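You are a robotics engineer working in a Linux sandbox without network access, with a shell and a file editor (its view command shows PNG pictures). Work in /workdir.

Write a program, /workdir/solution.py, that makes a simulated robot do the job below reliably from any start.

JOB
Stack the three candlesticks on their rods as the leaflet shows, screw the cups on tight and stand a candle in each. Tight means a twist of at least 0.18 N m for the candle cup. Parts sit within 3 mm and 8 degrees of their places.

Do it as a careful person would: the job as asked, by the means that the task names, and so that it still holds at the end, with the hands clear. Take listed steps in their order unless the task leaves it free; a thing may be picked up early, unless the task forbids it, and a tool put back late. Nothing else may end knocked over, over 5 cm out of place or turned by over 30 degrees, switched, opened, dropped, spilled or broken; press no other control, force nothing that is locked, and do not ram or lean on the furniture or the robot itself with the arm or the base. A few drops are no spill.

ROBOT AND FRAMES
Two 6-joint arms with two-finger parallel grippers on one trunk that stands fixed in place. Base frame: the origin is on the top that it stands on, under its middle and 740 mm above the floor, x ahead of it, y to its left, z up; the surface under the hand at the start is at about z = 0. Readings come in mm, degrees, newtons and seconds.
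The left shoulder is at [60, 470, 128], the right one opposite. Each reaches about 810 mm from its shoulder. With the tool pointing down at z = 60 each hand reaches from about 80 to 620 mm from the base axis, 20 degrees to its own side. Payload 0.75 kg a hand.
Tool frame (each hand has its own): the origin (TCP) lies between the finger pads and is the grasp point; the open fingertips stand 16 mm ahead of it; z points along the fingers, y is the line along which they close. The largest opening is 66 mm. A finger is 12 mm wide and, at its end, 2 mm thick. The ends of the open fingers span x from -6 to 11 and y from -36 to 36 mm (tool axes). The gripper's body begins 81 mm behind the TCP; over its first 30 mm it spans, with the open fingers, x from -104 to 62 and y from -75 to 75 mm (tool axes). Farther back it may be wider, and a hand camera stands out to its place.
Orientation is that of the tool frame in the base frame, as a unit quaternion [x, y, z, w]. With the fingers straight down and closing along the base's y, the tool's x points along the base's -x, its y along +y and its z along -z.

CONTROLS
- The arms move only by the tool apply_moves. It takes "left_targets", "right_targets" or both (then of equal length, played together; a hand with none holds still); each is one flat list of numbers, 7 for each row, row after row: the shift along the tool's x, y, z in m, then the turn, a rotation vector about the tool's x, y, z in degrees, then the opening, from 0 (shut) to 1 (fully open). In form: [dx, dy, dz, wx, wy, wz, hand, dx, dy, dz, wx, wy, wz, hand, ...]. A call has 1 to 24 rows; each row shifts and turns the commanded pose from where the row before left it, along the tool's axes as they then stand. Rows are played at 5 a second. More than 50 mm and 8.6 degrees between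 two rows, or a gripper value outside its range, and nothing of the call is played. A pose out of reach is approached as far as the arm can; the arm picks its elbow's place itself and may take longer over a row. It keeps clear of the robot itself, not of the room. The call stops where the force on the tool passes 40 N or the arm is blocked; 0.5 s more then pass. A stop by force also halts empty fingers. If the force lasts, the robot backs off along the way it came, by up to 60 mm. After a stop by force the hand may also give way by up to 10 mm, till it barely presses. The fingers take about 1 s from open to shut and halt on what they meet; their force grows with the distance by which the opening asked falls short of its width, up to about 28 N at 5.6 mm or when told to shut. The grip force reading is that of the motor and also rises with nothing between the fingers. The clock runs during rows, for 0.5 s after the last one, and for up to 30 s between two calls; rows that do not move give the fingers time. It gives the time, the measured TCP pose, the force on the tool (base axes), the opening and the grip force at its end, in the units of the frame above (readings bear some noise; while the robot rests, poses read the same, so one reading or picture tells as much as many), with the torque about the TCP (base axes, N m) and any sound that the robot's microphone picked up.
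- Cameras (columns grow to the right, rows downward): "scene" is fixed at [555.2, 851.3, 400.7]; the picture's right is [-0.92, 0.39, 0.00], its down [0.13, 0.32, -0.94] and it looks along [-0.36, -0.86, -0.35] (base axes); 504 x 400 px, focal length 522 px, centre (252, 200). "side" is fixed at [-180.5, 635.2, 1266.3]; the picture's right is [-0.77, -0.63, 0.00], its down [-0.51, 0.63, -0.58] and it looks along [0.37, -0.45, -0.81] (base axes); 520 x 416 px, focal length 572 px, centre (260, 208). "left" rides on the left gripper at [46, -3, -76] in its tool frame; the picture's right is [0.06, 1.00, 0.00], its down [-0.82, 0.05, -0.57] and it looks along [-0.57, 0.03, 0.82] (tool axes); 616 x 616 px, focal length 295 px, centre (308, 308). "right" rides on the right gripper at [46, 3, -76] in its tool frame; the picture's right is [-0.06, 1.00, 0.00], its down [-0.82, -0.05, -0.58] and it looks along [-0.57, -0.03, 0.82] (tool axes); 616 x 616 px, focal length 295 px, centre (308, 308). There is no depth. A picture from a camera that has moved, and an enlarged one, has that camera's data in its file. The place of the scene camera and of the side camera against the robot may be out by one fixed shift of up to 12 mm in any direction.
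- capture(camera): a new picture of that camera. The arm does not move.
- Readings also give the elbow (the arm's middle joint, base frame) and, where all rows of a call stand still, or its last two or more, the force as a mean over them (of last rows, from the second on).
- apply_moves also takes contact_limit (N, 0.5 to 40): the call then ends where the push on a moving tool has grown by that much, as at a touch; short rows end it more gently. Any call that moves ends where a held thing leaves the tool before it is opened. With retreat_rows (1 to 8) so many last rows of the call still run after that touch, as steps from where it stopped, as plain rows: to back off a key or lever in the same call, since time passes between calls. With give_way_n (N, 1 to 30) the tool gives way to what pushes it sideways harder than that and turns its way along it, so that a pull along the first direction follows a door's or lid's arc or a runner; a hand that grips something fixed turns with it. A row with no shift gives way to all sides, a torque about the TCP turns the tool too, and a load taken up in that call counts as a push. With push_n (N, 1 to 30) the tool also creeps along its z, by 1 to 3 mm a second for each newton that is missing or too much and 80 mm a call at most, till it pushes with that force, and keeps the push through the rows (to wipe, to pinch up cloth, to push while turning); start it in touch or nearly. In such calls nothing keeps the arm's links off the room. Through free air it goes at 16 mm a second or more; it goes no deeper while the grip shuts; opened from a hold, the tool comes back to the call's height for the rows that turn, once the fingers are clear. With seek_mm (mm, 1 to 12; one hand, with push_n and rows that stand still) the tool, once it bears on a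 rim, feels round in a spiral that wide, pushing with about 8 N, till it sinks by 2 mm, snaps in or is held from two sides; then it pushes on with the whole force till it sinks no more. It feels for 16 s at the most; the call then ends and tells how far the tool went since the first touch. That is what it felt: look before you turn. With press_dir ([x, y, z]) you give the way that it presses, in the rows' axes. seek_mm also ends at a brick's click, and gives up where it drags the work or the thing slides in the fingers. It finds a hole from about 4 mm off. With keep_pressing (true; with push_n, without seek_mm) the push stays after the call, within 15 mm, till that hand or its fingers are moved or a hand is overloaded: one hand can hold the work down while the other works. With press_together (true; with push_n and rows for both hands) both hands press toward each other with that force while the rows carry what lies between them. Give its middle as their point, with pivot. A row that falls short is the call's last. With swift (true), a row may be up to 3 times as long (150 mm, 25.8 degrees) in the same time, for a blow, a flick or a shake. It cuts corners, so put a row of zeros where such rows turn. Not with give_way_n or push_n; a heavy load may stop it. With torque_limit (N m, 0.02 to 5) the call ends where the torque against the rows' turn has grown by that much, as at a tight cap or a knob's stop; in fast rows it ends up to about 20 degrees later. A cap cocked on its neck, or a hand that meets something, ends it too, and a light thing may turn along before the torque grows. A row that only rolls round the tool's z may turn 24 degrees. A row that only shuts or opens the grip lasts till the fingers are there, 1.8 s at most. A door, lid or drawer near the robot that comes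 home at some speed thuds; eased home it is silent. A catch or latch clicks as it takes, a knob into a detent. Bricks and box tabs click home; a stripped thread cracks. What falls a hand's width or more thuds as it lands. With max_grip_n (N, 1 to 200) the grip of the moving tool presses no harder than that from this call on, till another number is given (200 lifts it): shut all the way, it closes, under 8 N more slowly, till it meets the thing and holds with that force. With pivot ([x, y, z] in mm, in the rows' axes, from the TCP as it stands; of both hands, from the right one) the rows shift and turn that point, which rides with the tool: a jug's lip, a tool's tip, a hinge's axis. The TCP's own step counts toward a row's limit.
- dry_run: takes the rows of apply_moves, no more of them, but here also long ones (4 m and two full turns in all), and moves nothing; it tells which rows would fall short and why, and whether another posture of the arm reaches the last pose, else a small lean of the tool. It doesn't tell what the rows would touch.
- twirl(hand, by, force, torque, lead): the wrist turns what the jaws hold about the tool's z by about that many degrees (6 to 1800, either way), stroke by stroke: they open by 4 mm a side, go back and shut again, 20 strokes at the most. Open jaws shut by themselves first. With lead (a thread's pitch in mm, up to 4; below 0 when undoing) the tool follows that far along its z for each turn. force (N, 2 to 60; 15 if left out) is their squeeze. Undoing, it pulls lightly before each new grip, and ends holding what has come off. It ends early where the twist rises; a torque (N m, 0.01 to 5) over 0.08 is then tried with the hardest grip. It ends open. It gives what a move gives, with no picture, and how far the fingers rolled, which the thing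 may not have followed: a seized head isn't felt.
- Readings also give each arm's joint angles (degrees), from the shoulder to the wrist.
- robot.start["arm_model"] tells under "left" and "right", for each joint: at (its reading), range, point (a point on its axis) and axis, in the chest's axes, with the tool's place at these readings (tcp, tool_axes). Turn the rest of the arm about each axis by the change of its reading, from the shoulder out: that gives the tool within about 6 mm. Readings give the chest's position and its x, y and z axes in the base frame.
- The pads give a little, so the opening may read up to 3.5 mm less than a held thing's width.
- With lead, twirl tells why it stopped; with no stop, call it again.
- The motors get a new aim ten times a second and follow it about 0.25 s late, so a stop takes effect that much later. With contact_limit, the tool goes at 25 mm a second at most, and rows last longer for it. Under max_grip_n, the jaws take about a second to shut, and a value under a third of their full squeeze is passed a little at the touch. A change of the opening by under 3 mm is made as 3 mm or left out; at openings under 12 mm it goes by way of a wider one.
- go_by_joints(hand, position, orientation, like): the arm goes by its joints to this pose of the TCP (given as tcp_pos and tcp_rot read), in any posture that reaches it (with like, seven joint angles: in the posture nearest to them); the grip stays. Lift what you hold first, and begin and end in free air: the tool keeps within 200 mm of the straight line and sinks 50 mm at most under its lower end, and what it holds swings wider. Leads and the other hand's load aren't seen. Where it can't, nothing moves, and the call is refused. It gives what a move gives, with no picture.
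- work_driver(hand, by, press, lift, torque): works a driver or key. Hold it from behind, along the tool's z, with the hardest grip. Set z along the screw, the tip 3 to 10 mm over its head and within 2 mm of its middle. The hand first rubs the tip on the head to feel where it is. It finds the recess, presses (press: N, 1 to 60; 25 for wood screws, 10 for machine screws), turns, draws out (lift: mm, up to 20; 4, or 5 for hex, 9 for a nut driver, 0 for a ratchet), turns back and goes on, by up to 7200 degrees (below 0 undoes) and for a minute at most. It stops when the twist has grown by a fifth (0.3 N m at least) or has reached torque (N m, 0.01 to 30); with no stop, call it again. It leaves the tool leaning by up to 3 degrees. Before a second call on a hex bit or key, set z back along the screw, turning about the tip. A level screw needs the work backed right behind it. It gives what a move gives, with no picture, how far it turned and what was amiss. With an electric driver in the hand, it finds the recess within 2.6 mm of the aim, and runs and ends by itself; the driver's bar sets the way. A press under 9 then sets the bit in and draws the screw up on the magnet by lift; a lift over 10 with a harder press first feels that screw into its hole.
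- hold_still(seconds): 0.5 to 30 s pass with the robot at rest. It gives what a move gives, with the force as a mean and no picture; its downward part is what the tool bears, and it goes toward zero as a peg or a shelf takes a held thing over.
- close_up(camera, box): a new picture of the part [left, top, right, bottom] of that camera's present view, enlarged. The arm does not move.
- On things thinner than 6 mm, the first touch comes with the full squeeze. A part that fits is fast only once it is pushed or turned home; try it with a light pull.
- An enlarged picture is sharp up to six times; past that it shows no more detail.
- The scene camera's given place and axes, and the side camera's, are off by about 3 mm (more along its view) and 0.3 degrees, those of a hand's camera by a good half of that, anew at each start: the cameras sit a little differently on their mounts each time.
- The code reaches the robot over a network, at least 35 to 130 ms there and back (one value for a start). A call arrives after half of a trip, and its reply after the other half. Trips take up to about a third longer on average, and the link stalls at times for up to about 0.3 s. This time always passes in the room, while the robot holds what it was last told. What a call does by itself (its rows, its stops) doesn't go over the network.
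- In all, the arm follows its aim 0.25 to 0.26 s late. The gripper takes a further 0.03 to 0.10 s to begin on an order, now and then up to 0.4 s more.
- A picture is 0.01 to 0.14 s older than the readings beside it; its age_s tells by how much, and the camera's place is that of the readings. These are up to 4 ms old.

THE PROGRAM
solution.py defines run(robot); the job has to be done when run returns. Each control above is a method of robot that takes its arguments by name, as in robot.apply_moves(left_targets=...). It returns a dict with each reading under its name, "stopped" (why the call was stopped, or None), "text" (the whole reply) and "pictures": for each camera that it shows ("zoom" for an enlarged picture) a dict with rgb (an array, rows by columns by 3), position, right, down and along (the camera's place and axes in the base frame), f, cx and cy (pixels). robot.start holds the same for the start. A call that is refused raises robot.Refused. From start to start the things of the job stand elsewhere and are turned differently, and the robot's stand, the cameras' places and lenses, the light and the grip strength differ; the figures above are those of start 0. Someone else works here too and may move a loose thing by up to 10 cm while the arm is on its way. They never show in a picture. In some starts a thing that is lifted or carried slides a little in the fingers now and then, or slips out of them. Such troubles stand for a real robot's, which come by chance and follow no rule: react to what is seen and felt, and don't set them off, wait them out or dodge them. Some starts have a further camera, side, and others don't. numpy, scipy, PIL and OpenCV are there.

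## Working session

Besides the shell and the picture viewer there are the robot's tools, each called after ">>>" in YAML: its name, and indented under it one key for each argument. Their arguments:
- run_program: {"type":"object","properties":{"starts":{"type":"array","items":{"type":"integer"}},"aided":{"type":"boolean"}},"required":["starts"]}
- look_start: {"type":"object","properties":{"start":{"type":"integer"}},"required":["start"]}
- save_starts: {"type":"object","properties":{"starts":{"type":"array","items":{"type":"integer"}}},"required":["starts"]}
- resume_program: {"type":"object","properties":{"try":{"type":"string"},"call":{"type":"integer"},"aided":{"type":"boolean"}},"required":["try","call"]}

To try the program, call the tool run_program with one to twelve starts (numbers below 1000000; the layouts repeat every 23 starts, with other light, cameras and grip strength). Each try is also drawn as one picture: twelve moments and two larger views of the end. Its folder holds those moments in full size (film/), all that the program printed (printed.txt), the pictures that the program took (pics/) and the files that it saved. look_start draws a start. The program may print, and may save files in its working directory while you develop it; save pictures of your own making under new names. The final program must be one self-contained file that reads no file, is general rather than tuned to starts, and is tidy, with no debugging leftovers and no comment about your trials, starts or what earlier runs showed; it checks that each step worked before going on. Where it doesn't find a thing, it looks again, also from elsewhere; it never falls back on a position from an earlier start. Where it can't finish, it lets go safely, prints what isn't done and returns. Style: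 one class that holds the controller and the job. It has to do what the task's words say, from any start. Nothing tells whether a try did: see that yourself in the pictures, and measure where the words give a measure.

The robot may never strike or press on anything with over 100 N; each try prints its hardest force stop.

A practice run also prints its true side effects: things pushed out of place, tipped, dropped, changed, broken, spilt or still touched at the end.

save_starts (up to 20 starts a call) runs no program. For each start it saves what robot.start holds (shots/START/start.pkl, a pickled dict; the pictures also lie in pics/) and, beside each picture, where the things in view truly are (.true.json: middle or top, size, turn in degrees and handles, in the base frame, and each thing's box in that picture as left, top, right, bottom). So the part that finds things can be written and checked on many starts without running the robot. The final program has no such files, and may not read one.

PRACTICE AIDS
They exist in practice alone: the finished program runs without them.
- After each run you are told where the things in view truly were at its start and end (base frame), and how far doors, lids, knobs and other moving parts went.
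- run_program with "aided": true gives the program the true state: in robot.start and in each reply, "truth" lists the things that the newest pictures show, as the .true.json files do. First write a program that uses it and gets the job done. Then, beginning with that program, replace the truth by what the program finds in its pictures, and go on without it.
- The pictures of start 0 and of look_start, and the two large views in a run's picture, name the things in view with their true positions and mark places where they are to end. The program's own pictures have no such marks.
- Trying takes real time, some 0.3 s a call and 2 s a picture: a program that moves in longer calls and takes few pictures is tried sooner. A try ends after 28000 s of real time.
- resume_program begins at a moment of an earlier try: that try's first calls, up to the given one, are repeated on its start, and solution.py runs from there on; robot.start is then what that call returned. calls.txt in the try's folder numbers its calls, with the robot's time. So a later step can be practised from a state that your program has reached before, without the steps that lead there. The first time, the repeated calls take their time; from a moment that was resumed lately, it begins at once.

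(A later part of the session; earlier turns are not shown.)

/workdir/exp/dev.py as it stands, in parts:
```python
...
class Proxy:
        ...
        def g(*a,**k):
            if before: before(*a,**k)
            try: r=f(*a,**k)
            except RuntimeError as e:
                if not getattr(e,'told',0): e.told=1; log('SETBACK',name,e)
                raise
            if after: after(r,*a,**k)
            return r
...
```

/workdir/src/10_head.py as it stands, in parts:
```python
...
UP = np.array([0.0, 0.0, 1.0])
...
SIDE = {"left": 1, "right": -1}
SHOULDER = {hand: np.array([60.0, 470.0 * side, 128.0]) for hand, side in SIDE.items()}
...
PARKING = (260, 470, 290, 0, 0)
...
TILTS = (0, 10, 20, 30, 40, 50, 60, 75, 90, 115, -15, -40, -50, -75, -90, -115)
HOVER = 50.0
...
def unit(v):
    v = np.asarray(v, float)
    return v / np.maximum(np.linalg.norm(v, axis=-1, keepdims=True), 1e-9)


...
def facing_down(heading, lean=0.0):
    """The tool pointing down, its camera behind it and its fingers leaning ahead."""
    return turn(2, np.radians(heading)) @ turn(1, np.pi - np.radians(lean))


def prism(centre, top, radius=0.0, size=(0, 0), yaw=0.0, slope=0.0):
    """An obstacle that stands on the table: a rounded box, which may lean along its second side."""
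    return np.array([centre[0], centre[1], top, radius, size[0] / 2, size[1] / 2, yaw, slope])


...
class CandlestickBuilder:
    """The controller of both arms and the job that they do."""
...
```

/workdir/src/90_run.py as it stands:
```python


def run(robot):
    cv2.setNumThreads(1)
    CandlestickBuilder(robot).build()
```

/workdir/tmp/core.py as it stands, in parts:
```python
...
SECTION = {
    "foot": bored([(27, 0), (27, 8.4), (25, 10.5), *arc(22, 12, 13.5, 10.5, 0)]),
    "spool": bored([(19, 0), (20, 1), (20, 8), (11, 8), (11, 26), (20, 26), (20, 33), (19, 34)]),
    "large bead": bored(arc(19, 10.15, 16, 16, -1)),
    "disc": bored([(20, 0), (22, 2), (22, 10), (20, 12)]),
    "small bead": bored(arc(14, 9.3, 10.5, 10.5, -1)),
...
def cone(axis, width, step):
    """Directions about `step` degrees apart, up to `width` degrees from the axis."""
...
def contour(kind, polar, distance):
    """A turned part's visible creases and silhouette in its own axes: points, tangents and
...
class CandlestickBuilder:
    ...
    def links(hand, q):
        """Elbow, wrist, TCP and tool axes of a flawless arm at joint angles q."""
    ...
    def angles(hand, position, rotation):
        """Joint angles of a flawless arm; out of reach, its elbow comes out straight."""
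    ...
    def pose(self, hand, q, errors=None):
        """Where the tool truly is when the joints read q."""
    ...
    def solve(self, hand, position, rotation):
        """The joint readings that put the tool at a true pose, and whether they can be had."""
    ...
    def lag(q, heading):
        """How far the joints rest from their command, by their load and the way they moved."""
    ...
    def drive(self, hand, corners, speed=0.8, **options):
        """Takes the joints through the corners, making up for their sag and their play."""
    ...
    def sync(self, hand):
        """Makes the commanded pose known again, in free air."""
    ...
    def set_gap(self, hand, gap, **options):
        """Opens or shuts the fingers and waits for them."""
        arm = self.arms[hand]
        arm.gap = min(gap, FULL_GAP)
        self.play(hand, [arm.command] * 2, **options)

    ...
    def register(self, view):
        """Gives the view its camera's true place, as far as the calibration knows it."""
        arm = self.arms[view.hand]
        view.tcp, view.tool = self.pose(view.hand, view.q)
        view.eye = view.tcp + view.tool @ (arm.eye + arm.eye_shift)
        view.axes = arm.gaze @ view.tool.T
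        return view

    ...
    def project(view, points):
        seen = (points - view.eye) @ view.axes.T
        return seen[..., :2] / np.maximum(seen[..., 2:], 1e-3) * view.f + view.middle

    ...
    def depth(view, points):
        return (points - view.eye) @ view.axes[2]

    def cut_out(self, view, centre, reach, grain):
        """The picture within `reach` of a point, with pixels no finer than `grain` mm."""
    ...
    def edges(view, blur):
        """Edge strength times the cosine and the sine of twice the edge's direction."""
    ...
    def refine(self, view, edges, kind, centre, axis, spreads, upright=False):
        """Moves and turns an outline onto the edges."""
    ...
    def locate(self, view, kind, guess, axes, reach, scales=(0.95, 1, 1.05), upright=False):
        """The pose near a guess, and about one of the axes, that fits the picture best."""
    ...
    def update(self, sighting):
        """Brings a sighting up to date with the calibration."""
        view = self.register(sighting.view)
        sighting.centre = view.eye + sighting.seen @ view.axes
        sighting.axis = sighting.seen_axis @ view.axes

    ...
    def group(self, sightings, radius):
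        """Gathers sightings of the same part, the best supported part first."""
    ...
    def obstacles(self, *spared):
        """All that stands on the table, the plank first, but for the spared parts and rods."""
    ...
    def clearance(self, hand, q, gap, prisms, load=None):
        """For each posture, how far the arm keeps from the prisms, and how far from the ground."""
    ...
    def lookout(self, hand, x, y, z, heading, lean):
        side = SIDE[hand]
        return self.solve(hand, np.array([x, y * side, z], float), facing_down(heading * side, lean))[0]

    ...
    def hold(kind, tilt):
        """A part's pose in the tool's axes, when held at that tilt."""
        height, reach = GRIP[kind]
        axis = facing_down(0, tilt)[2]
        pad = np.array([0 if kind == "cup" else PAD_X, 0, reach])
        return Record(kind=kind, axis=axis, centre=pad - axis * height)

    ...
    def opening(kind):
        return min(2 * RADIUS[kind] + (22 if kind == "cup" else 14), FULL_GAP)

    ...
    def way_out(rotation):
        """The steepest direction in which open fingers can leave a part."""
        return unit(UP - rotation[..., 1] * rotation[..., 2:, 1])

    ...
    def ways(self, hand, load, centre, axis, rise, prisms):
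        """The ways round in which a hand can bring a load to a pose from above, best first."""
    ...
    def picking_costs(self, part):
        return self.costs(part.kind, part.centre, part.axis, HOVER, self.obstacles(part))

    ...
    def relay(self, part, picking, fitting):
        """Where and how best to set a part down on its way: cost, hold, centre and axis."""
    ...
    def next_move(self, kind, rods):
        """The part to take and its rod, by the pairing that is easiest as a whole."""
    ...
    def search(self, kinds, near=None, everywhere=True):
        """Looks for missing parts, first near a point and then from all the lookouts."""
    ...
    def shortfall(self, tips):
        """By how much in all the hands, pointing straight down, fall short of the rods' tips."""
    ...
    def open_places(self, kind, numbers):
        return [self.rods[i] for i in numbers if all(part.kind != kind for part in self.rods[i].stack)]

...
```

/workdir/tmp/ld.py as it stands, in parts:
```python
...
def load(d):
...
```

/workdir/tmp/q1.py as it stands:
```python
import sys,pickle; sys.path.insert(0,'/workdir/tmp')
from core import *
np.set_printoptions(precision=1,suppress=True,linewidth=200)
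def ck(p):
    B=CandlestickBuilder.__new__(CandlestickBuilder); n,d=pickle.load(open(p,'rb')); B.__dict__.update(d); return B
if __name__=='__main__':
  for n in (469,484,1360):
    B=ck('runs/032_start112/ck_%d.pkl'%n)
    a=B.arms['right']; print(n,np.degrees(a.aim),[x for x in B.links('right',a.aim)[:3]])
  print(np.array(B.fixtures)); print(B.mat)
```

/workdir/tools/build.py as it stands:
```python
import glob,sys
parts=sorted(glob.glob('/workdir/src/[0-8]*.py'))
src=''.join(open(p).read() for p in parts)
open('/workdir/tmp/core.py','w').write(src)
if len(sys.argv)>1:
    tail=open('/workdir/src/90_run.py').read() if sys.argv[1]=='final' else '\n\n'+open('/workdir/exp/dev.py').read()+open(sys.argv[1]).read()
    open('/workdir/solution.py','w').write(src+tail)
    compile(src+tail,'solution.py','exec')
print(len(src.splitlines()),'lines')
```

```bash
cd /workdir; ls -t exp | head -12; grep -l dry_run exp/*.py; for f in $(grep -l dry_run exp/*.py | tail -2); do echo "## $f"; cat $f | cut -c1-220; done; ls runs/030_start69 runs/031_start69; head -c 1500 runs/030_start69/printed.txt; head -c 1500 runs/029_start69/printed.txt
```

```text
e9.py
dev.py
e8.py
full.py
e6.py
e7.py
e5.py
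e4.py
e3.py
e2.py
e1.py
fit1.py
exp/e8.py
exp/e9.py
## exp/e8.py
import re
def run(robot):
    B=CandlestickBuilder(Record(start=pickle.load(open('/workdir/shots/0/start.pkl','rb')))); B.robot=robot; B.state=robot.start; rng=np.random.default_rng(1); out=[]; t0=time.time()
    for h in SIDE: B.sync(h)
    for h in SIDE: B.drive(h,[B.lookout(h,*PARKING)])
    while len(out)<900 and time.time()-t0<420:
        h='right' if len(out)%4 else 'left'; s=SIDE[h]
        p=np.array([rng.uniform(70,260),s*rng.uniform(-80,640),rng.choice([rng.uniform(15,60),rng.uniform(15,260)])])
        R=Rotation.from_rotvec(np.radians(rng.choice([0,rng.uniform(0,45)]))*turn(2,rng.uniform(0,7))[:,0]).as_matrix()@facing_down(rng.uniform(-180,180))
        q=B.angles(h,p,R)
        if abs(np.degrees(q[5]))>165 or np.degrees(q[4])<12 or np.degrees(q[4])>122 or not 27<np.degrees(q[2])<175 or abs(np.degrees(q[0]))>100: continue
        p2=p+[110,0,60]; p2[1]=s*min(p2[1]*s,560); q2=B.angles(h,p2,R)
        if not B.solve(h,p2,R)[1]: continue
        Q=np.vstack([np.linspace(B.arms[h].command,q2,7)[:-1],np.linspace(q2,q,19)])
        P,RR=B.links(h,Q)[2:]; back=np.swapaxes(RR[:-1],1,2)
        rows=np.c_[np.einsum('nij,nj->ni',back,np.diff(P,axis=0))/1000,Rotation.from_matrix(back@RR[1:]).as_rotvec(degrees=True),np.ones(24)]
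        try: r=robot.dry_run(**{h+'_targets':rows.ravel().tolist()})
        except robot.Refused as e: r={'text':'REF '+str(e)}
        out.append((h,Q,r['text']))
    pickle.dump(out,open('probe.pkl','wb')); print(len(out),time.time()-t0)
## exp/e9.py
import re
def run(robot):
    B=CandlestickBuilder(Record(start=pickle.load(open('/workdir/shots/0/start.pkl','rb')))); B.robot=robot; B.state=robot.start; rng=np.random.default_rng(1); out=[]; t0=time.time()
    for h in SIDE: B.sync(h)
    for h in SIDE: B.drive(h,[B.lookout(h,*PARKING)])
    while len(out)<900 and time.time()-t0<420:
        h='right'; s=SIDE[h]
        r_,az=rng.uniform(100,150),np.radians(rng.uniform(-40,70)); out_=np.array([np.cos(az),-s*np.sin(az),0]); p=SHOULDER[h]*[1,1,0]+out_*r_+[0,0,rng.uniform(12,40)]
        R=Rotation.from_rotvec(np.radians(rng.uniform(0,50))*turn(2,rng.normal()*.8)@cross(UP,out_)).as_matrix()@facing_down(rng.uniform(-180,180))
        q=B.angles(h,p,R); q2=B.angles(h,p+out_*72,R); gap=rng.choice([36,66])
        if not B.solve(h,p,R)[1] or not B.solve(h,p+out_*72,R)[1] or abs(q2[5]-q[5])>1: continue
        Q=np.vstack([np.linspace(B.arms[h].command,q2,7)[:-1],np.linspace(q2,q,19)])
        P,RR=B.links(h,Q)[2:]; back=np.swapaxes(RR[:-1],1,2)
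        rows=np.c_[np.einsum('nij,nj->ni',back,np.diff(P,axis=0))/1000,Rotation.from_matrix(back@RR[1:]).as_rotvec(degrees=True),np.full(24,gap/66)]
        if B.finger_gap(h)//10!=gap//10 and len(out)%50: continue
        if B.finger_gap(h)//10!=gap//10: B.set_gap(h,gap)
        try: r=robot.dry_run(**{h+'_targets':rows.ravel().tolist()})
        except robot.Refused as e: r={'text':'REF '+str(e)}
        out.append((h,Q,r['text'],gap))
    pickle.dump(out,open('probe.pkl','wb')); print(len(out),time.time()-t0)
runs/030_start69:
calls.txt
film
film.png
printed.txt
probe.pkl
solution.py

runs/031_start69:
calls.txt
film
film.png
printed.txt
probe.pkl
solution.py
900 213.55167531967163
Traceback (most recent call last):
  File "solution.py", line 1886, in run
    B=CandlestickBuilder(robot); rng=np.random.default_rng(1); out=[]; t0=time.time()
  File "solution.py", line 244, in __init__
    self.arms = {hand: self.new_arm(hand) for hand in SIDE}
                       ~~~~~~~~~~~~^^^^^^
  File "solution.py", line 253, in new_arm
    picture = self.state["pictures"][hand]
              ~~~~~~~~~~~~~~~~~~~~~~^^^^^^
KeyError: 'left'
```

```bash
cd /workdir; export OMP_NUM_THREADS=1; python3 - <<'E'
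import pickle,collections,re
o=pickle.load(open('runs/030_start69/probe.pkl','rb'))
seen=set()
for x in o:
    k=re.sub(r'[-0-9.]+','N',x[2])[:200]
    k=k[:120]+str(len(k)//50)
    if k not in seen: seen.add(k); print(repr(x[2][:700])); print()
    if len(seen)>5: break
o2=pickle.load(open('runs/031_start69/probe.pkl','rb')); print(len(o),len(o2))
E
ls -t tmp/*.py | head -12; grep -l probe tmp/*.py
```

```text
"left hand would fall short: row 24 (row 24: the arm would meet the robot's body; short by 7.0 mm and 0.0 degrees; no clear posture reaches the last pose from here; it does with the tool turned by [-13.0, 8.0, 0.0] degrees about the base axes)"

"right hand would fall short: row 17, 18, 19, 20, 21, 22, 23, 24 (row 17: the arm would meet the robot's body; short by 6.0 mm and 0.0 degrees; no clear posture reaches the last pose from here; it does with the tool turned by [2.0, 15.0, -3.0] degrees about the base axes)"

'every row is in reach'

"right hand would fall short: row 22, 23, 24 (row 22: the arm would meet the robot's body; short by 7.0 mm and 0.0 degrees; no clear posture reaches the last pose from here)"

"left hand would fall short: row 20, 21, 22, 23, 24 (row 20: the arm would meet the robot's body; short by 8.0 mm and 0.0 degrees; no clear posture reaches the last pose from here)"

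"left hand would fall short: row 13, 14, 15, 16, 17, 18, 19, 20, 21, 22, 23, 24 (row 13: the arm would meet the robot's body; short by 7.0 mm and 0.0 degrees; no clear posture reaches the last pose from here)"

900 900
tmp/q1.py
tmp/core.py
tmp/b4.py
tmp/v3.py
tmp/v2.py
tmp/v1.py
tmp/lv.py
tmp/ed.py
tmp/p4.py
tmp/b3.py
tmp/b2.py
tmp/b1.py
tmp/b1.py
tmp/b4.py
```

```bash
cd /workdir; export OMP_NUM_THREADS=1; cat > tmp/q2.py <<'E'
from q1 import *
import glob
def near(run,n):
    return ck('runs/%s/ck_%d.pkl'%(run,n))
for run,n,kind,tilt in [('032_start107',559,'small bead',-40),('032_start107',572,'small bead',30),('032_start97',545,'disc',0),('032_start93',532,'small bead',50),('032_start93',539,'small bead',-40),('032_start100',1011,'candle',-115),('032_start112',1217,'candle',75)]:
    B=near(run,n); part=min([p for p in B.parts if p.kind==kind],key=lambda p:min(np.linalg.norm(p.centre-s) for s in SHOULDER.values()))
    h='left' if part.centre[1]>0 else 'right'
    w=B.ways(h,B.hold(kind,tilt),part.centre,part.axis,HOVER,B.obstacles(part))[0]
    print(run,kind,part.centre,'cost %.1f'%w.cost,np.degrees(w.q),np.degrees(w.above),'wrist',B.links(h,w.q)[1]-SHOULDER[h]*[1,1,0],'free',B.clearance(h,np.array([w.q,w.above]),B.opening(kind),np.array([prism((900,900),1)]))[0])
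    print('    ',{k[1]:round(v) for k,v in B.picking_costs(part).items() if k[0]==h})
E
cd /workdir; python3 tmp/q2.py
```

```text
032_start107 small bead [189.6 449.2  10.4] cost 21.4 [-26.7   6.3 140.1  11.3  74.3  10.9] [-26.7  -2.9 137.5  10.8  85.9  13.3] wrist [ 230.5 -116.   169.6] free [5.4 5.4]
     {20: 114, 30: 37, 40: 36, 50: 67, -40: 21}
032_start107 small bead [189.6 449.2  10.4] cost 37.4 [ -24.3   -3.   145.4   10.4   68.3 -165.9] [ -24.2  -12.3  141.6    9.7   81.  -163.5] wrist [206.7 -93.1 193.2] free [3.4 5.9]
     {20: 114, 30: 37, 40: 36, 50: 67, -40: 33}
032_start97 disc [180.7 411.6  14.9] cost 16.6 [-26.8 -29.4 158.6   0.2  50.8  -1.6] [-26.9 -38.  152.    0.1  65.9  -1.6] wrist [122.2 -61.7 229. ] free [ 7.3 20.5]
     {0: 17, 20: 40, 30: 31, 40: 47, 50: 100, -15: 3, -40: 4}
032_start93 small bead [215.7 399.4  12. ] cost 9.5 [  4.  -15.4 155.1 -29.3  51.  -69.9] [  4.  -24.4 149.2 -24.8  64.2 -78.2] wrist [171.5  12.  204.4] free [11.8 27.9]
     {30: 55, 40: 18, 50: 10, 60: 7, 75: 5, 90: 4, 115: 4, -40: 16, -50: 10, -75: 3, -90: 3}
032_start93 small bead [213.9 400.1  12.6] cost 16.2 [ 14.5 -12.3 156.7 -39.   55.2 127.5] [ 14.2 -22.7 151.4 -33.7  67.6 116.4] wrist [163.6  42.4 189.9] free [ 7.9 22. ]
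     {30: 49, 40: 20, 50: 21, 60: 10, 75: 5, 90: 4, 115: 4, -40: 16, -50: 11, -75: 4, -90: 3, -115: 107}
032_start100 candle [ 119.7 -338.    13.9] cost 8.9 [ 54.6  -3.7 144.5  11.1  65.9  49.3] [ 56.3 -10.6 139.   10.9  77.7  53.7] wrist [133.1 187.1 198.6] free [17.8 32.4]
     {90: 76, 115: 10, -90: 17, -115: 9}
032_start112 candle [ 122.9 -359.8    9. ] cost 54.6 [ 44.3  -8.4 148.2   4.2  60.4  59.5] [ 46.1 -14.7 141.8   4.3  72.9  62.3] wrist [149.5 145.9 204.4] free [ 2.1 17.4]
     {60: 83, 75: 55, 90: 55, -75: 60, -90: 57}
```

```bash
cd /workdir; export OMP_NUM_THREADS=1; cat > tmp/q3.py <<'E'
from q1 import *
import re,collections
B=ck('runs/032_start107/ck_559.pkl')
for a in B.arms.values(): a.errors=a.errors*0
D=[]
for f in ('030','031'):
    for x in pickle.load(open('runs/%s_start69/probe.pkl'%f,'rb')):
        h,Q,t=x[:3]; gap=x[3] if len(x)>3 else 66
        m=re.search(r'\(row (\d+): ([^;]*); short by ([\d.]+) mm',t)
        if m and ('body' not in m.group(2) or int(m.group(1))<8): continue
        if not m and 'every row' not in t: continue
        k=int(m.group(1)) if m else 24
        if np.linalg.norm((B.links(h,Q[k])[2]-SHOULDER[h])[:2])>260 or np.degrees(Q[k,0])*SIDE[h]>64 or np.degrees(Q[k,0])*SIDE[h]<-76: continue
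        D.append((h,Q[k],gap,float(m.group(3)) if m else 0,Q[k-1]))
print(len(D),collections.Counter(d[3] for d in D))
pickle.dump(D,open('tmp/base_probe.pkl','wb'))
far=np.array([prism((900,900),1)])
fr=np.array([B.clearance(h,q[None],g,far)[0][0] for h,q,g,s,_ in D]); s=np.array([d[3] for d in D])
print('short: model+short pct',np.percentile((fr+s)[s>0],[1,5,25,50,75,95,99]))
print('ok: model pct',np.percentile(fr[s==0],[0,1,5,10,25]))
for run,n,kind,tilt in [('032_start107',559,'small bead',-40),('032_start107',572,'small bead',30),('032_start97',545,'disc',0),('032_start93',532,'small bead',50),('032_start93',539,'small bead',-40),('032_start100',1011,'candle',-115),('032_start112',1217,'candle',75)]:
    C=ck('runs/%s/ck_%d.pkl'%(run,n)); part=min([p for p in C.parts if p.kind==kind],key=lambda p:min(np.linalg.norm(p.centre-s) for s in SHOULDER.values()))
    h='left' if part.centre[1]>0 else 'right'
    w=C.ways(h,C.hold(kind,tilt),part.centre,part.axis,HOVER,C.obstacles(part))[0]
    Q=np.array([w.q,w.above]); Qc=np.array([q-C.lag(q,0) for q in Q])
    print(run,kind,'true',C.clearance(h,Q,C.opening(kind),far)[0],'nominal',B.clearance(h,Q,C.opening(kind),far)[0],'cmd',B.clearance(h,Qc,C.opening(kind),far)[0],'dpos',C.links(h,w.q)[2]-C.pose(h,w.q)[0])
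E
python3 tmp/q3.py
```

```text
1375 Counter({0: 456, 4.0: 223, 6.0: 215, 5.0: 208, 7.0: 117, 3.0: 96, 8.0: 36, 9.0: 14, 10.0: 9, 11.0: 1})
short: model+short pct [ 0.5  3.5  7.4 10.2 12.4 15.6 23. ]
ok: model pct [-7.3  1.8  5.8  8.2 14. ]
032_start107 small bead true [5.4 5.4] nominal [4. 4.] cmd [6.6 5.7] dpos [-1.1  0.8  4.5]
032_start107 small bead true [3.4 5.9] nominal [2.7 3.7] cmd [4.9 5.5] dpos [-1.6  1.   4.1]
032_start97 disc true [ 7.3 20.5] nominal [ 6.5 19.6] cmd [ 8.6 21.8] dpos [ 0.1 -2.2  1.3]
032_start93 small bead true [11.8 27.9] nominal [12.2 27.9] cmd [14.6 30.4] dpos [-1.1 -0.1  1.6]
032_start93 small bead true [ 7.9 22. ] nominal [ 8.4 22.9] cmd [10.6 25.6] dpos [-1.  -0.2  1.8]
032_start100 candle true [17.8 32.4] nominal [22. 35.] cmd [23.9 36.8] dpos [ 6.9  2.2 -0.4]
032_start112 candle true [ 2.1 17.4] nominal [ 4.8 20.6] cmd [ 7.1 22.6] dpos [ 5.3  1.5 -1.4]
```

```bash
cd /workdir
cat > exp/e10.py <<'E'
def ckl(p):
    B=CandlestickBuilder.__new__(CandlestickBuilder); n,d=pickle.load(open(p,'rb')); B.__dict__.update(d); B.shunned=[]; return B
def run(robot):
    A=CandlestickBuilder(robot); t0=time.time(); out=[]
    for h in SIDE: A.sync(h)
    for h in SIDE: A.drive(h,[A.lookout(h,*PARKING)])
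    for run_,n,kind in [('032_start107',559,'small bead'),('032_start112',1227,'candle'),('032_start100',1020,'candle'),('032_start93',539,'small bead')]:
        C=ckl('/workdir/runs/%s/ck_%d.pkl'%(run_,n)); part=min([p for p in C.parts if p.kind==kind],key=lambda p:min(np.linalg.norm(p.centre-s) for s in SHOULDER.values()))
        h='left' if part.centre[1]>0 else 'right'; away=unit((part.centre-SHOULDER[h])*[1,1,0]); print(run_,part.centre,part.axis)
        gap=C.opening(kind); A.set_gap(h,gap); A.set_gap(h,gap)
        def ok(w,s,gap=gap):
            P=[w.position+away*(s+25)+UP*90]+[w.position+away*s+C.way_out(w.rotation)*z for z in (30,15,0)]
            q=C.solve(h,np.array(P),w.rotation)[0]; Q=np.vstack([np.linspace(A.arms[h].command,q[0],8),[x-C.lag(x,0) for x in q[1:]]])
            P,RR=C.links(h,Q)[2:]; back=np.swapaxes(RR[:-1],1,2)
            rows=np.c_[np.einsum('nij,nj->ni',back,np.diff(P,axis=0))/1000,Rotation.from_matrix(back@RR[1:]).as_rotvec(degrees=True),np.full(len(back),gap/66)]
            return 'fall short' not in robot.dry_run(**{h+'_targets':rows.ravel().tolist()})['text']
        for tilt in TILTS:
            ways=C.ways(h,C.hold(kind,tilt),part.centre,part.axis,HOVER,C.obstacles(part)); txt=''
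            for w in ways[:8]:
                lo,hi=-8,24
                while hi-lo>2:
                    m=(lo+hi)//2
                    if ok(w,m): hi=m
                    else: lo=m
                txt+=' %.0f/%.0f:%d'%(w.cost,np.degrees(w.q[5]),hi)
            if txt: print('  ',tilt,txt)
    print(time.time()-t0)
E
python3 tools/build.py exp/e10.py
```

```text
1816 lines
```

>>> run_program:
  starts: [107]

```text
start 107: the program ran to its end; ended at 39 s after 388 calls; force stops 0; side effects: none; picture: runs/033_start107/film.png
truly, at the start (base frame, mm): candlestick plank middle [318.0, 7.0, 97.0], turned -173.0 degrees; bell foot middle [483.0, -145.0, 21.0], turned 71.0 degrees; large bead middle [198.0, -385.0, 25.0], turned 1.0 degrees; turned disc middle [190.0, -242.0, 15.0], turned 80.0 degrees; drip plate middle [455.0, -379.0, 14.0], turned 160.0 degrees; dinner candle middle [493.0, -227.0, 52.0], turned 132.0 degrees; bell foot middle [324.0, 246.0, 21.0], turned -7.0 degrees; turned spool middle [270.0, -151.0, 26.0], turned -100.0 degrees; large bead middle [397.0, 416.0, 25.0], turned 125.0 degrees; turned disc middle [185.0, 132.0, 15.0], turned 31.0 degrees; small bead middle [184.0, 449.0, 11.0], turned 172.0 degrees; drip plate middle [496.0, 324.0, 14.0], turned -45.0 degrees; dinner candle middle [116.0, -150.0, 11.0], turned -89.0 degrees; bell foot middle [312.0, 399.0, 21.0], turned -168.0 degrees; large bead middle [491.0, 236.0, 25.0], turned 65.0 degrees; turned disc middle [160.0, 228.0, 12.0], turned -82.0 degrees
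truly, at the end (base frame, mm): candlestick plank middle [318.0, 7.0, 97.0], turned -173.0 degrees; bell foot middle [483.0, -145.0, 21.0], turned 71.0 degrees; large bead middle [198.0, -385.0, 25.0], turned 1.0 degrees; turned disc middle [190.0, -242.0, 15.0], turned 80.0 degrees; drip plate middle [455.0, -379.0, 14.0], turned 160.0 degrees; dinner candle middle [493.0, -227.0, 52.0], turned 132.0 degrees; bell foot middle [324.0, 246.0, 21.0], turned -7.0 degrees; turned spool middle [270.0, -151.0, 26.0], turned -100.0 degrees; large bead middle [397.0, 416.0, 25.0], turned 125.0 degrees; turned disc middle [185.0, 132.0, 15.0], turned 31.0 degrees; small bead middle [184.0, 449.0, 11.0], turned 172.0 degrees; drip plate middle [496.0, 324.0, 14.0], turned -45.0 degrees; dinner candle middle [116.0, -150.0, 11.0], turned -89.0 degrees; bell foot middle [312.0, 399.0, 21.0], turned -168.0 degrees; large bead middle [491.0, 236.0, 25.0], turned 65.0 degrees; turned disc middle [160.0, 228.0, 12.0], turned -82.0 degrees
032_start107 [189.6 449.2  10.4] [0. 0. 1.]
   20  114/-162:12
   30  37/-166:4 54/-163:10 62/164:6 78/161:10 95/-160:14 115/158:14
   40  36/-165:6 43/166:6 49/164:10 68/-163:12 83/162:14
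   50  67/-166:12
   -40  21/11:4 26/13:6 29/15:6 34/9:2 42/-14:2 42/-15:8 47/17:10 62/-17:14
032_start112 [ 129.1 -364.2    9. ] [ 1.  -0.3 -0. ]
   60  83/37:8 116/28:16
   75  57/58:4 119/51:14
   90  74/77:8 80/80:0
   -75  65/-121:6
   -90  71/-100:2 83/-102:8
032_start100 [ 115.  -341.5   12.2] [-1.  -0.  -0.1]
   115  22/-129:0 27/-121:-6 38/-138:8 97/-115:-6 117/-150:20
   -115  21/51:-2 24/58:-6 39/41:10 83/65:-6
032_start93 [213.9 400.1  12.6] [-0.1  1.   0.3]
   30  48/-45:24 83/-52:0
   40  15/-59:-2 18/-51:14 51/-43:24 66/-66:-6
   50  11/-75:-4 12/-70:0 28/-64:8 50/-79:-6 68/-57:24
   60  8/-91:-6 9/-90:-2 22/-88:6 33/-93:-6 66/-87:12
   75  5/-116:-6 6/-113:-6 9/-121:0 25/-128:8 29/-111:-6 90/-139:24
   90  4/-134:-6 5/-141:-6 9/-150:-2 12/-129:-6 23/-161:14 102/-124:-6
   115  4/-156:-6 6/-164:-6 7/-149:-6 52/-142:-6
   -40  16/128:6 16/120:-2 39/136:24 81/114:-6
   -50  11/104:-4 12/109:0 28/115:8 57/100:-6 71/122:24
   -75  4/63:-6 4/66:-6 7/57:0 20/50:8 25/68:-6 72/39:24
   -90  3/46:-6 3/39:-6 6/30:-2 11/51:-6 14/19:6 106/56:-6 108/6:22
   -115  107/16:-6
67.83096981048584
```

```bash
cd /workdir; export OMP_NUM_THREADS=1; grep -v TEXT runs/032_start103/log.txt | awk '$1>=280 && $1<=312' | cut -c1-170;  grep "lined\|^[0-9]* pick.*cup" runs/032_start103/log.txt | cut -c1-70 | awk '{printf "%s |", $0}' | sed 's/off[^|]*//g; s/  */ /g'; cat > tmp/q4.py <<'E'
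from q1 import *
B=ck('runs/032_start103/ck_821.pkl'); tips=np.array([r.tip for r in B.rods]); print(tips,[len(r.stack) for r in B.rods],B.shortfall(tips))
print([(p.kind,p.centre,p.axis,p.misses) for p in B.parts])
part,rod,pk,ft=B.next_move('cup',B.open_places('cup',(0,1,2))); print(rod.tip,pk,ft)
for h in SIDE: print(h,np.degrees(B.solve(h,rod.tip+UP*20,facing_down(0))[0]))
print(B.relay(part,pk,ft))
E
python3 tmp/q4.py
```

```text
280   inspect rod OK sc 0.45 col 1.00 at [ 306.5 -156.7  129.5] d [ 0.  -0.3 -0.5] tilt 0.0
283   inspect rod OK sc 0.43 col 1.00 at [ 306.3 -156.3  131. ] d [-0.2  0.2  1. ] tilt 0.0
283 rods [array([159. , -21.9, 130. ]), array([233.3, -89.5, 185. ]), array([ 307.1, -157. ,  130. ])]
283 search ['cup'] [ 208.5 -563.7   19.9]
286   adopt cup [ 206.2 -560.7   21.1] [ 0.1  1.  -0. ]  0.31
286 DRAG [159.  -21.9 130. ] [30.  0.  0.] [ 189.   -21.9  256.5  -95.7  323.9 -169.6]
289   inspect rod OK sc 0.50 col 1.00 at [158.5 -23.1 128.3] d [-0.5 -1.2 -1.7] tilt 0.0
301   inspect rod OK sc 0.45 col 1.00 at [189.  -24.5 127.9] d [-0.  -2.6 -2.1] tilt 0.0
304   inspect rod OK sc 0.42 col 1.00 at [259.3 -94.5 184.4] d [ 2.8  1.3 -0.6] tilt 0.0
306   inspect rod OK sc 0.49 col 1.00 at [ 328.1 -167.9  130. ] d [ 4.2  1.6 -0. ] tilt 0.0
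306 rods [array([189.6, -22.9, 130. ]), array([259.2, -94.8, 185. ]), array([ 328.1, -168. ,  130. ])]
306 MOVE foot t=388 real=931 cpu=114
306 pick right foot [250.8  96.2  21.2] [0. 0. 1.] tilt 10
308   inspect foot OK sc 0.35 col 0.58 at [251.2  96.1  21.9] d [ 0.4 -0.2  0.8] tilt 0.8
320 lined [259. -94.7 197. ] |343 lined [ 328.1 -167.4 142. ] |370 lined [189.1 -22.6 142. ] |397 lined [259. -94.3 202. ] |423 lined [ 327.9 -167.5 146. ] |445 lined [189.1 -22.4 146. ] |468 lined [258.4 -95. 201. ] |491 lined [259. -94.6 191. ] |515 lined [189.2 -22.5 136. ] |537 lined [ 328.4 -166.7 136. ] |559 lined [259. -94.8 195.5] |582 lined [259.5 -94.1 190. ] |601 lined [ 328.2 -167. 135. ] |621 lined [189. -22.6 135. ] |627 pick right cup [ 457. -154.3 25.7] [0. 0. 1.] tilt 0 |642 lined [259.4 -94.3 201.5] |712 pick left cup [448.1 286.6 25.6] [0. 0. 1.] tilt 0 |731 lined [187.4 -22. 146.5] |803 pick right cup [ 206.2 -560.7 21.1] [ 0.1 1. -0. ] tilt 60 |[[ 189.2  -19.9  130. ]
 [ 257.3  -95.5  185. ]
 [ 328.2 -167.   130. ]] [5, 7, 4] 0.0
[('candle', array([ 428.9, -461.6,   49.1]), array([0., 0., 1.]), 0), ('candle', array([ 151.2, -305.4,   40. ]), array([0., 0., 1.]), 0), ('candle', array([ 273.2, -564.2,   14. ]), array([-0., -1., -0.]), 0), ('cup', array([433.2, -51.1,  21.4]), array([ 0.,  0., -1.]), 2)]
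[ 328.2 -167.   130. ] {} {('right', 0): np.float64(2.9034461189837)}
left [-67.3  60.7  11.3   1.7 107.5 -65. ]
right [49.2 10.  91.7 -0.2 75.6 46.4]
(np.float64(1003.5281534763808), None, array([430. , -50. ,  25.5]), array([0., 0., 1.]))
```

```bash
cd /workdir; grep -v TEXT runs/032_start103/log.txt | awk '$1>=800 && $1<=821' | cut -c1-170; cat tools/tiles.py; python3 tools/tiles.py 032_start103 800 825 6
```

```text
803   inspect cup OK sc 0.44 col 0.92 at [190.9 -18.8 137.1] d [1.7 1.1 1.6] tilt 0.6
803 MOVE cup t=1348 real=2835 cpu=131
803 pick right cup [ 206.2 -560.7   21.1] [ 0.1  1.  -0. ] tilt 60
806   inspect cup OK sc 0.39 col 0.85 at [ 206.8 -562.9   16.5] d [ 0.6 -2.2 -4.6] tilt 93.5
812   inspect cup OK sc 0.23 col 0.74 at [ 221.2 -562.7   70.5] d [1.3 2.  6.2] tilt 89.5
812   load [6.8 0.5 4.9] t 56.4 y -0.2
812   gap 31.10
812 set_down right [430.  -50.   25.5] [0. 0. 1.]
814   inspect cup OK sc 0.28 col 0.69 at [424.9 -44.1  50. ] d [-2.8  6.1 -1.8] tilt 5.0
814   load [ 4.6 -0.3 11.4] t 51.1 y 0.1
818   adopt cup [430.  -50.   25.5] [0. 0. 1.]  
820   inspect cup REJECTED sc 0.20 col 0.68 at [432.9 -50.5  23.1] d [ 2.9 -0.5 -2.4] tilt 2.5
821   inspect cup OK sc 0.29 col 0.65 at [433.2 -51.1  21.4] d [ 3.2 -1.1 -4.1] tilt 179.6
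821 MOVE cup t=1382 real=2866 cpu=132
821 SETBACK move_one a cup is out of reach
821 MOVE cup t=1382 real=2871 cpu=136
821 SETBACK move_one a cup is out of reach
821 MOVE cup t=1382 real=2875 cpu=140
821 search ['cup'] None
import sys,glob,cv2,numpy as np
d=glob.glob('/workdir/runs/'+sys.argv[1])[0]; a,b=int(sys.argv[2]),int(sys.argv[3]); cols=int(sys.argv[4]) if len(sys.argv)>4 else 6
ims=[cv2.imread(f) for f in sorted(glob.glob(d+'/tiles/*.jpg')) if a<=int(f[-8:-4])<=b][:42]
ims+=[0*ims[0]]*(-len(ims)%cols); cv2.imwrite('/workdir/tmp/m.png',np.vstack([np.hstack(ims[i:i+cols]) for i in range(0,len(ims),cols)]))
```

View /workdir/tmp/m.png

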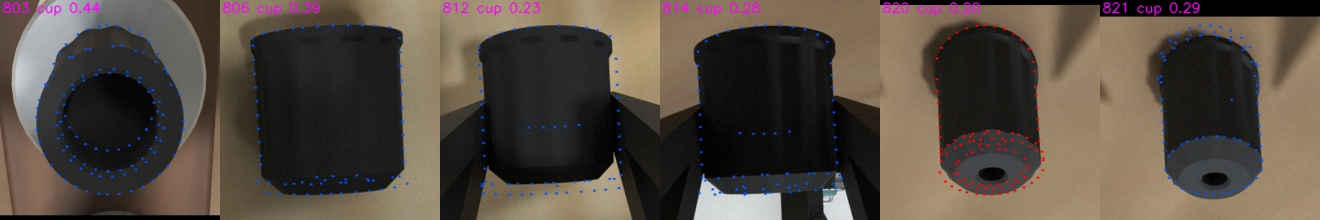

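```bash
cd /workdir; export OMP_NUM_THREADS=1; ls runs/032_start103/pics | grep "^8[012]" | head -20; cat runs/032_start103/pics/806_zoom.json 2>/dev/null | head -30; cat tmp/lv.py
```

```text
808_zoom.json
808_zoom.png
820_zoom.json
820_zoom.png
from p4 import *
import json
def first_ck(d): return sorted(glob.glob(f'runs/{d}/ck_*.pkl'),key=lambda f:int(f.split('_')[-1][:-4]))[0]
def wides(d,B,limit=32):
    out=[]
    for f in sorted(glob.glob(f'runs/{d}/pics/*.png'),key=lambda f:int(os.path.basename(f).split('_')[0])):
        n,h=os.path.basename(f)[:-4].split('_')[:2]
        if h not in SIDE or int(n)==0: continue
        j=json.load(open(f[:-4]+'.json')); arm=B.arms[h]; A=np.array([j['right'],j['down'],j['along']])
        u,_,vt=np.linalg.svd(A.T@arm.gaze); R=u@vt; p=np.array(j['position'])-R@arm.eye
        out.append(B.register(Record(hand=h,q=B.angles(h,p,R),rgb=cv2.imread(f)[:,:,::-1].copy(),f=j['f'],middle=np.array([j['cx'],j['cy']]),n=n)))
        if len(out)==limit: break
    return out
```

```bash
cd /workdir; export OMP_NUM_THREADS=1; cat runs/032_start103/pics/820_zoom.json; echo; ls runs/032_start103/pics | wc -l; ls runs/032_start103/pics | tr '\n' ' ' | cut -c1-600; echo; grep -H "inspect cup OK" runs/032_*/log.txt | awk '$NF>60{split($1,a,":"); print a[1],a[2],$NF}' | while read f n t; do d=$(dirname $f); [ -f $d/pics/${n}_zoom.png ] && echo $d $n $t; done
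```

```text
{"position": [193.9, -68.5, 231.7], "right": [-0.9994, -0.0126, -0.0317], "down": [-0.0284, 0.8246, 0.5651], "along": [0.019, 0.5656, -0.8245], "f": 1016.4, "cx": 285.6, "cy": 461.1, "age_s": 0.031}
768
000_left.json 000_left.png 000_right.json 000_right.png 000_scene.json 000_scene.png 000_side.json 000_side.png 007_left.json 007_left.png 010_left.json 010_left.png 012_left.json 012_left.png 015_left.json 015_left.png 017_left.json 017_left.png 018_zoom.json 018_zoom.png 020_zoom.json 020_zoom.png 021_zoom.json 021_zoom.png 022_zoom.json 022_zoom.png 023_zoom.json 023_zoom.png 024_zoom.json 024_zoom.png 025_zoom.json 025_zoom.png 026_zoom.json 026_zoom.png 028_left.json 028_left.png 029_zoom.json 029_zoom.png 031_zoom.json 031_zoom.png 032_zoom.json 032_zoom.png 033_zoom.json 033_zoom.png 03
```

```bash
cd /workdir; export OMP_NUM_THREADS=1; cat > tmp/q5.py <<'E'
from q1 import *
import glob,json,os,core
def first_ck(d): return sorted(glob.glob(f'{d}/ck_*.pkl'),key=lambda f:int(f.split('_')[-1][:-4]))[0]
def zooms(d,B,centre,nmax,tol=14):
    out=[]
    for f in sorted(glob.glob(f'{d}/pics/*_zoom.json')):
        n=int(os.path.basename(f).split('_')[0])
        if n>nmax: continue
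        j=json.load(open(f)); A=np.array([j['right'],j['down'],j['along']]); best=None
        for h in SIDE:
            arm=B.arms[h]; u,_,vt=np.linalg.svd(A.T@arm.gaze); R=u@vt; p=np.array(j['position'])-R@arm.eye
            q=B.angles(h,p,R)
            v=B.register(Record(hand=h,q=q,rgb=None,f=j['f'],middle=np.array([j['cx'],j['cy']]),n=n,d=d))
            off=np.linalg.norm(B.project(v,centre)-308)*B.depth(v,centre)/v.f
            if np.abs(B.links(h,q)[2]-p).max()<1 and B.depth(v,centre)>40 and off<tol and (best is None or off<best[0]): best=off,v
        if best:
            best[1].rgb=cv2.imread(f[:-5]+'.png')[:,:,::-1].copy(); out.append(best[1])
    return out
if __name__=='__main__':
  S=[]
  for d in sorted(glob.glob('runs/032_*')+glob.glob('runs/028_*')):
    if not glob.glob(d+'/ck_*'): continue
    f=first_ck(d); B=ck(f); n=int(f.split('_')[-1][:-4])
    for p in B.parts:
        if p.kind=='cup' and p.axis[2]<.9:
            z=zooms(d,B,p.centre,n); print(d,p.centre,p.axis,[v.n for v in z]); S+=[(f,v,p.centre,p.axis) for v in z]
  d='runs/032_start103'; B=ck(d+'/ck_821.pkl'); c=np.array([433.2,-51.1,25.]); S+=[(d+'/ck_821.pkl',v,c,-UP) for v in zooms(d,B,c,821) if v.n>800]
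  pickle.dump(S,open('tmp/cups.pkl','wb')); print(len(S))
  ims=[cv2.resize(v.rgb,(220,220),interpolation=cv2.INTER_AREA)[:,:,::-1] for _,v,_,_ in S][:24]; ims=[np.uint8((x/255.)**.6*255) for x in ims]; ims+=[0*ims[0]]*(-len(ims)%6)
  cv2.imwrite('tmp/m.png',np.vstack([np.hstack(ims[i:i+6]) for i in range(0,len(ims),6)]))
E
python3 tmp/q5.py
```

```text
runs/028_start74 [129.  -39.9  15.9] [-1.  -0.2 -0. ] [70, 104, 129, 202, 261]
runs/032_start103 [ 206.2 -560.7   21.1] [ 0.1  1.  -0. ] [144, 189, 267]
runs/032_start110 [125.1 -72.   16.6] [1. 0. 0.] [75, 145, 273]
runs/032_start97 [130.8 -39.9  16.5] [-1.  -0.2 -0. ] [69, 137, 217, 273]
15
```

View /workdir/tmp/m.png

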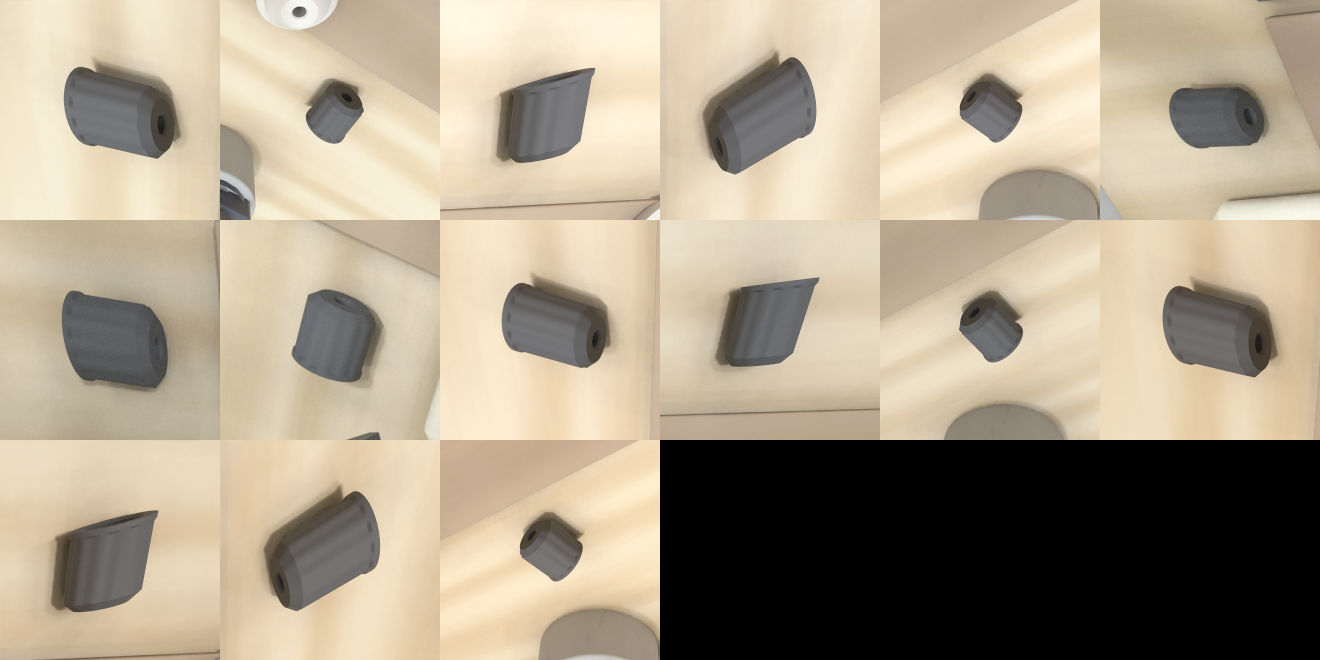

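```bash
cd /workdir; export OMP_NUM_THREADS=1; cat > tmp/q6.py <<'E'
from q1 import *
import core,itertools
S=pickle.load(open('tmp/cups.pkl','rb')); Bs={f:ck(f) for f in {s[0] for s in S}}
def setcup(H,c,r0,rh,R=16.1,RF=17,fh=2.1):
    t=H/2
    core.SECTION['cup']=np.array([(0,-t+8),(rh,-t+8),(rh,-t),(r0,-t),(R,-t+c),(R,t-fh),(RF,t-fh),(RF,t),(12.4,t),(11.4,t-1),(11.4,t-16),(0,t-16)]); core.contour.cache_clear()
def ev(fits=None):
    out=[]
    for i,(f,v,c,a) in enumerate(S):
        B=Bs[f]
        if fits is None: out.append(B.locate(v,'cup',c,np.vstack([cone(a,12,8),cone(-a,12,8)]),8)); continue
        if i not in E: fine=B.cut_out(v,fits[i].centre,32,.15); E[i]=fine,B.edges(fine,1.0)
        out.append(B.refine(*E[i],'cup',fits[i].centre,fits[i].axis,(1.0,.6,.35)))
    return out
E={}
print('old',[round(x.score,2) for x in ev()])
p=dict(H=35,c=4,r0=12,rh=4,R=16.1,RF=17,fh=2.1); setcup(**p); F=ev(); print([round(x.score,2) for x in F],[round(x.axis@s[3]) for x,s in zip(F,S)])
for k,vals in [('H',[33,34,35,36,37,38]),('c',[3,3.5,4,4.5,5,6]),('r0',[10,11,11.5,12,13]),('rh',[3,3.5,4,4.5,5]),('H',[34,35,35.5,36,36.5,37]),('c',[3.5,4,4.5,5]),('R',[15.6,15.8,16,16.2]),('fh',[1.5,2,2.5,3])]:
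    r=[]
    for x in vals: setcup(**{**p,k:x}); G=ev(F); r.append((np.mean([g.score for g in G]),x,G))
    print(k,[(x,round(s,3)) for s,x,_ in r]); _,p[k],F=max(r,key=lambda t:t[0])
print(p,[round(x.score,2) for x in F],[x.centre[2].round(1) for x in F])
E
time python3 tmp/q6.py
```

```text
old [np.float64(0.28), np.float64(0.31), np.float64(0.44), np.float64(0.24), np.float64(0.35), np.float64(0.28), np.float64(0.31), np.float64(0.27), np.float64(0.26), np.float64(0.4), np.float64(0.3), np.float64(0.29), np.float64(0.44), np.float64(0.27), np.float64(0.34)]
[np.float64(0.36), np.float64(0.39), np.float64(0.41), np.float64(0.37), np.float64(0.38), np.float64(0.27), np.float64(0.28), np.float64(0.25), np.float64(0.33), np.float64(0.45), np.float64(0.36), np.float64(0.36), np.float64(0.41), np.float64(0.35), np.float64(0.37)] [1, 1, 1, 1, 1, -1, -1, -1, -1, -1, -1, 1, 1, 1, 1]
H [(33, np.float64(0.335)), (34, np.float64(0.41)), (35, np.float64(0.356)), (36, np.float64(0.314)), (37, np.float64(0.304)), (38, np.float64(0.275))]
c [(3, np.float64(0.346)), (3.5, np.float64(0.372)), (4, np.float64(0.41)), (4.5, np.float64(0.365)), (5, np.float64(0.34)), (6, np.float64(0.338))]
r0 [(10, np.float64(0.327)), (11, np.float64(0.354)), (11.5, np.float64(0.39)), (12, np.float64(0.41)), (13, np.float64(0.351))]
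rh [(3, np.float64(0.422)), (3.5, np.float64(0.412)), (4, np.float64(0.41)), (4.5, np.float64(0.411)), (5, np.float64(0.431))]
H [(34, np.float64(0.431)), (35, np.float64(0.367)), (35.5, np.float64(0.337)), (36, np.float64(0.357)), (36.5, np.float64(0.35)), (37, np.float64(0.338))]
c [(3.5, np.float64(0.389)), (4, np.float64(0.431)), (4.5, np.float64(0.381)), (5, np.float64(0.361))]
R [(15.6, np.float64(0.342)), (15.8, np.float64(0.379)), (16, np.float64(0.415)), (16.2, np.float64(0.425))]
fh [(1.5, np.float64(0.414)), (2, np.float64(0.431)), (2.5, np.float64(0.401)), (3, np.float64(0.415))]
{'H': 34, 'c': 4, 'r0': 12, 'rh': 5, 'R': 16.2, 'RF': 17, 'fh': 2} [np.float64(0.43), np.float64(0.4), np.float64(0.5), np.float64(0.46), np.float64(0.45), np.float64(0.35), np.float64(0.35), np.float64(0.35), np.float64(0.41), np.float64(0.53), np.float64(0.42), np.float64(0.43), np.float64(0.49), np.float64(0.44), np.float64(0.44)] [np.float64(15.6), np.float64(14.5), np.float64(14.9), np.float64(16.4), np.float64(18.3), np.float64(16.3), np.float64(14.9), np.float64(16.0), np.float64(17.8), np.float64(17.5), np.float64(16.3), np.float64(15.3), np.float64(15.3), np.float64(15.9), np.float64(15.5)]
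real	0m12.607s
user	0m12.286s
sys	0m0.238s
```

```bash
cd /workdir; for d in runs/032_*; do grep -v TEXT $d/log.txt | awk '/lined/{e=$0} /twist to/&&e{getline; if($2=="inspect"){split(e,a,"]"); n=split(a[1],b," "); split($0,c,"]"); m=split(c[1],f," "); printf "%.1f ", f[m]-b[n]}; e=""} /lower/{e=""}'; done; echo; python3 tools/tiles.py 032_start112 455 481 6; grep -v TEXT runs/032_start112/log.txt | awk '$1>=484 && $1<=560' | cut -c1-150
```

```text
-5.3 -4.8 -5.3 -4.6 -4.6 -4.7 -4.7 -5.9 -4.1 -4.3 -5.6 -5.0 -4.3 -5.7 -4.7 -6.1 -5.1 -5.6 -4.7 -6.0 -5.3 -5.4 -5.3 
484 SETBACK pick the right hand met something
484 MOVE large bead t=779 real=1429 cpu=123
484 search ['large bead'] None
540 pick right large bead [126.8  11.3  17.9] [ 1.  -0.   0.2] tilt -40
543   inspect large bead OK sc 0.32 col 0.58 at [125.1  13.   18.5] d [-1.7  1.7  0.6] tilt 75.0
549   inspect large bead OK sc 0.38 col 0.53 at [123.8  18.5  68.2] d [-0.5  0.4  2.5] tilt 69.2
549   load [-0.7 -0.1  2.8] t -34.6 y 2.1
549   gap 35.00
549 set_down right [ 450. -180.   25.] [0. 0. 1.]
552   inspect large bead OK sc 0.41 col 0.71 at [ 449.2 -181.7   51.4] d [-0.   0.  -0.1] tilt 0.0
552   load [-0.7 -0.1  2.9] t -34.5 y 2.1
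556   adopt large bead [ 450. -180.   25.] [0. 0. 1.]  
558   inspect large bead OK sc 0.37 col 0.64 at [ 449.6 -179.2   25.8] d [-0.4  0.8  0.8] tilt 0.3
558 MOVE large bead t=958 real=1588 cpu=137
558 pick right large bead [ 449.6 -179.2   25.8] [0. 0. 1.] tilt 10
560   inspect large bead OK sc 0.43 col 0.78 at [ 450.  -179.2   26.2] d [0.4 0.  0.4] tilt 0.8
```

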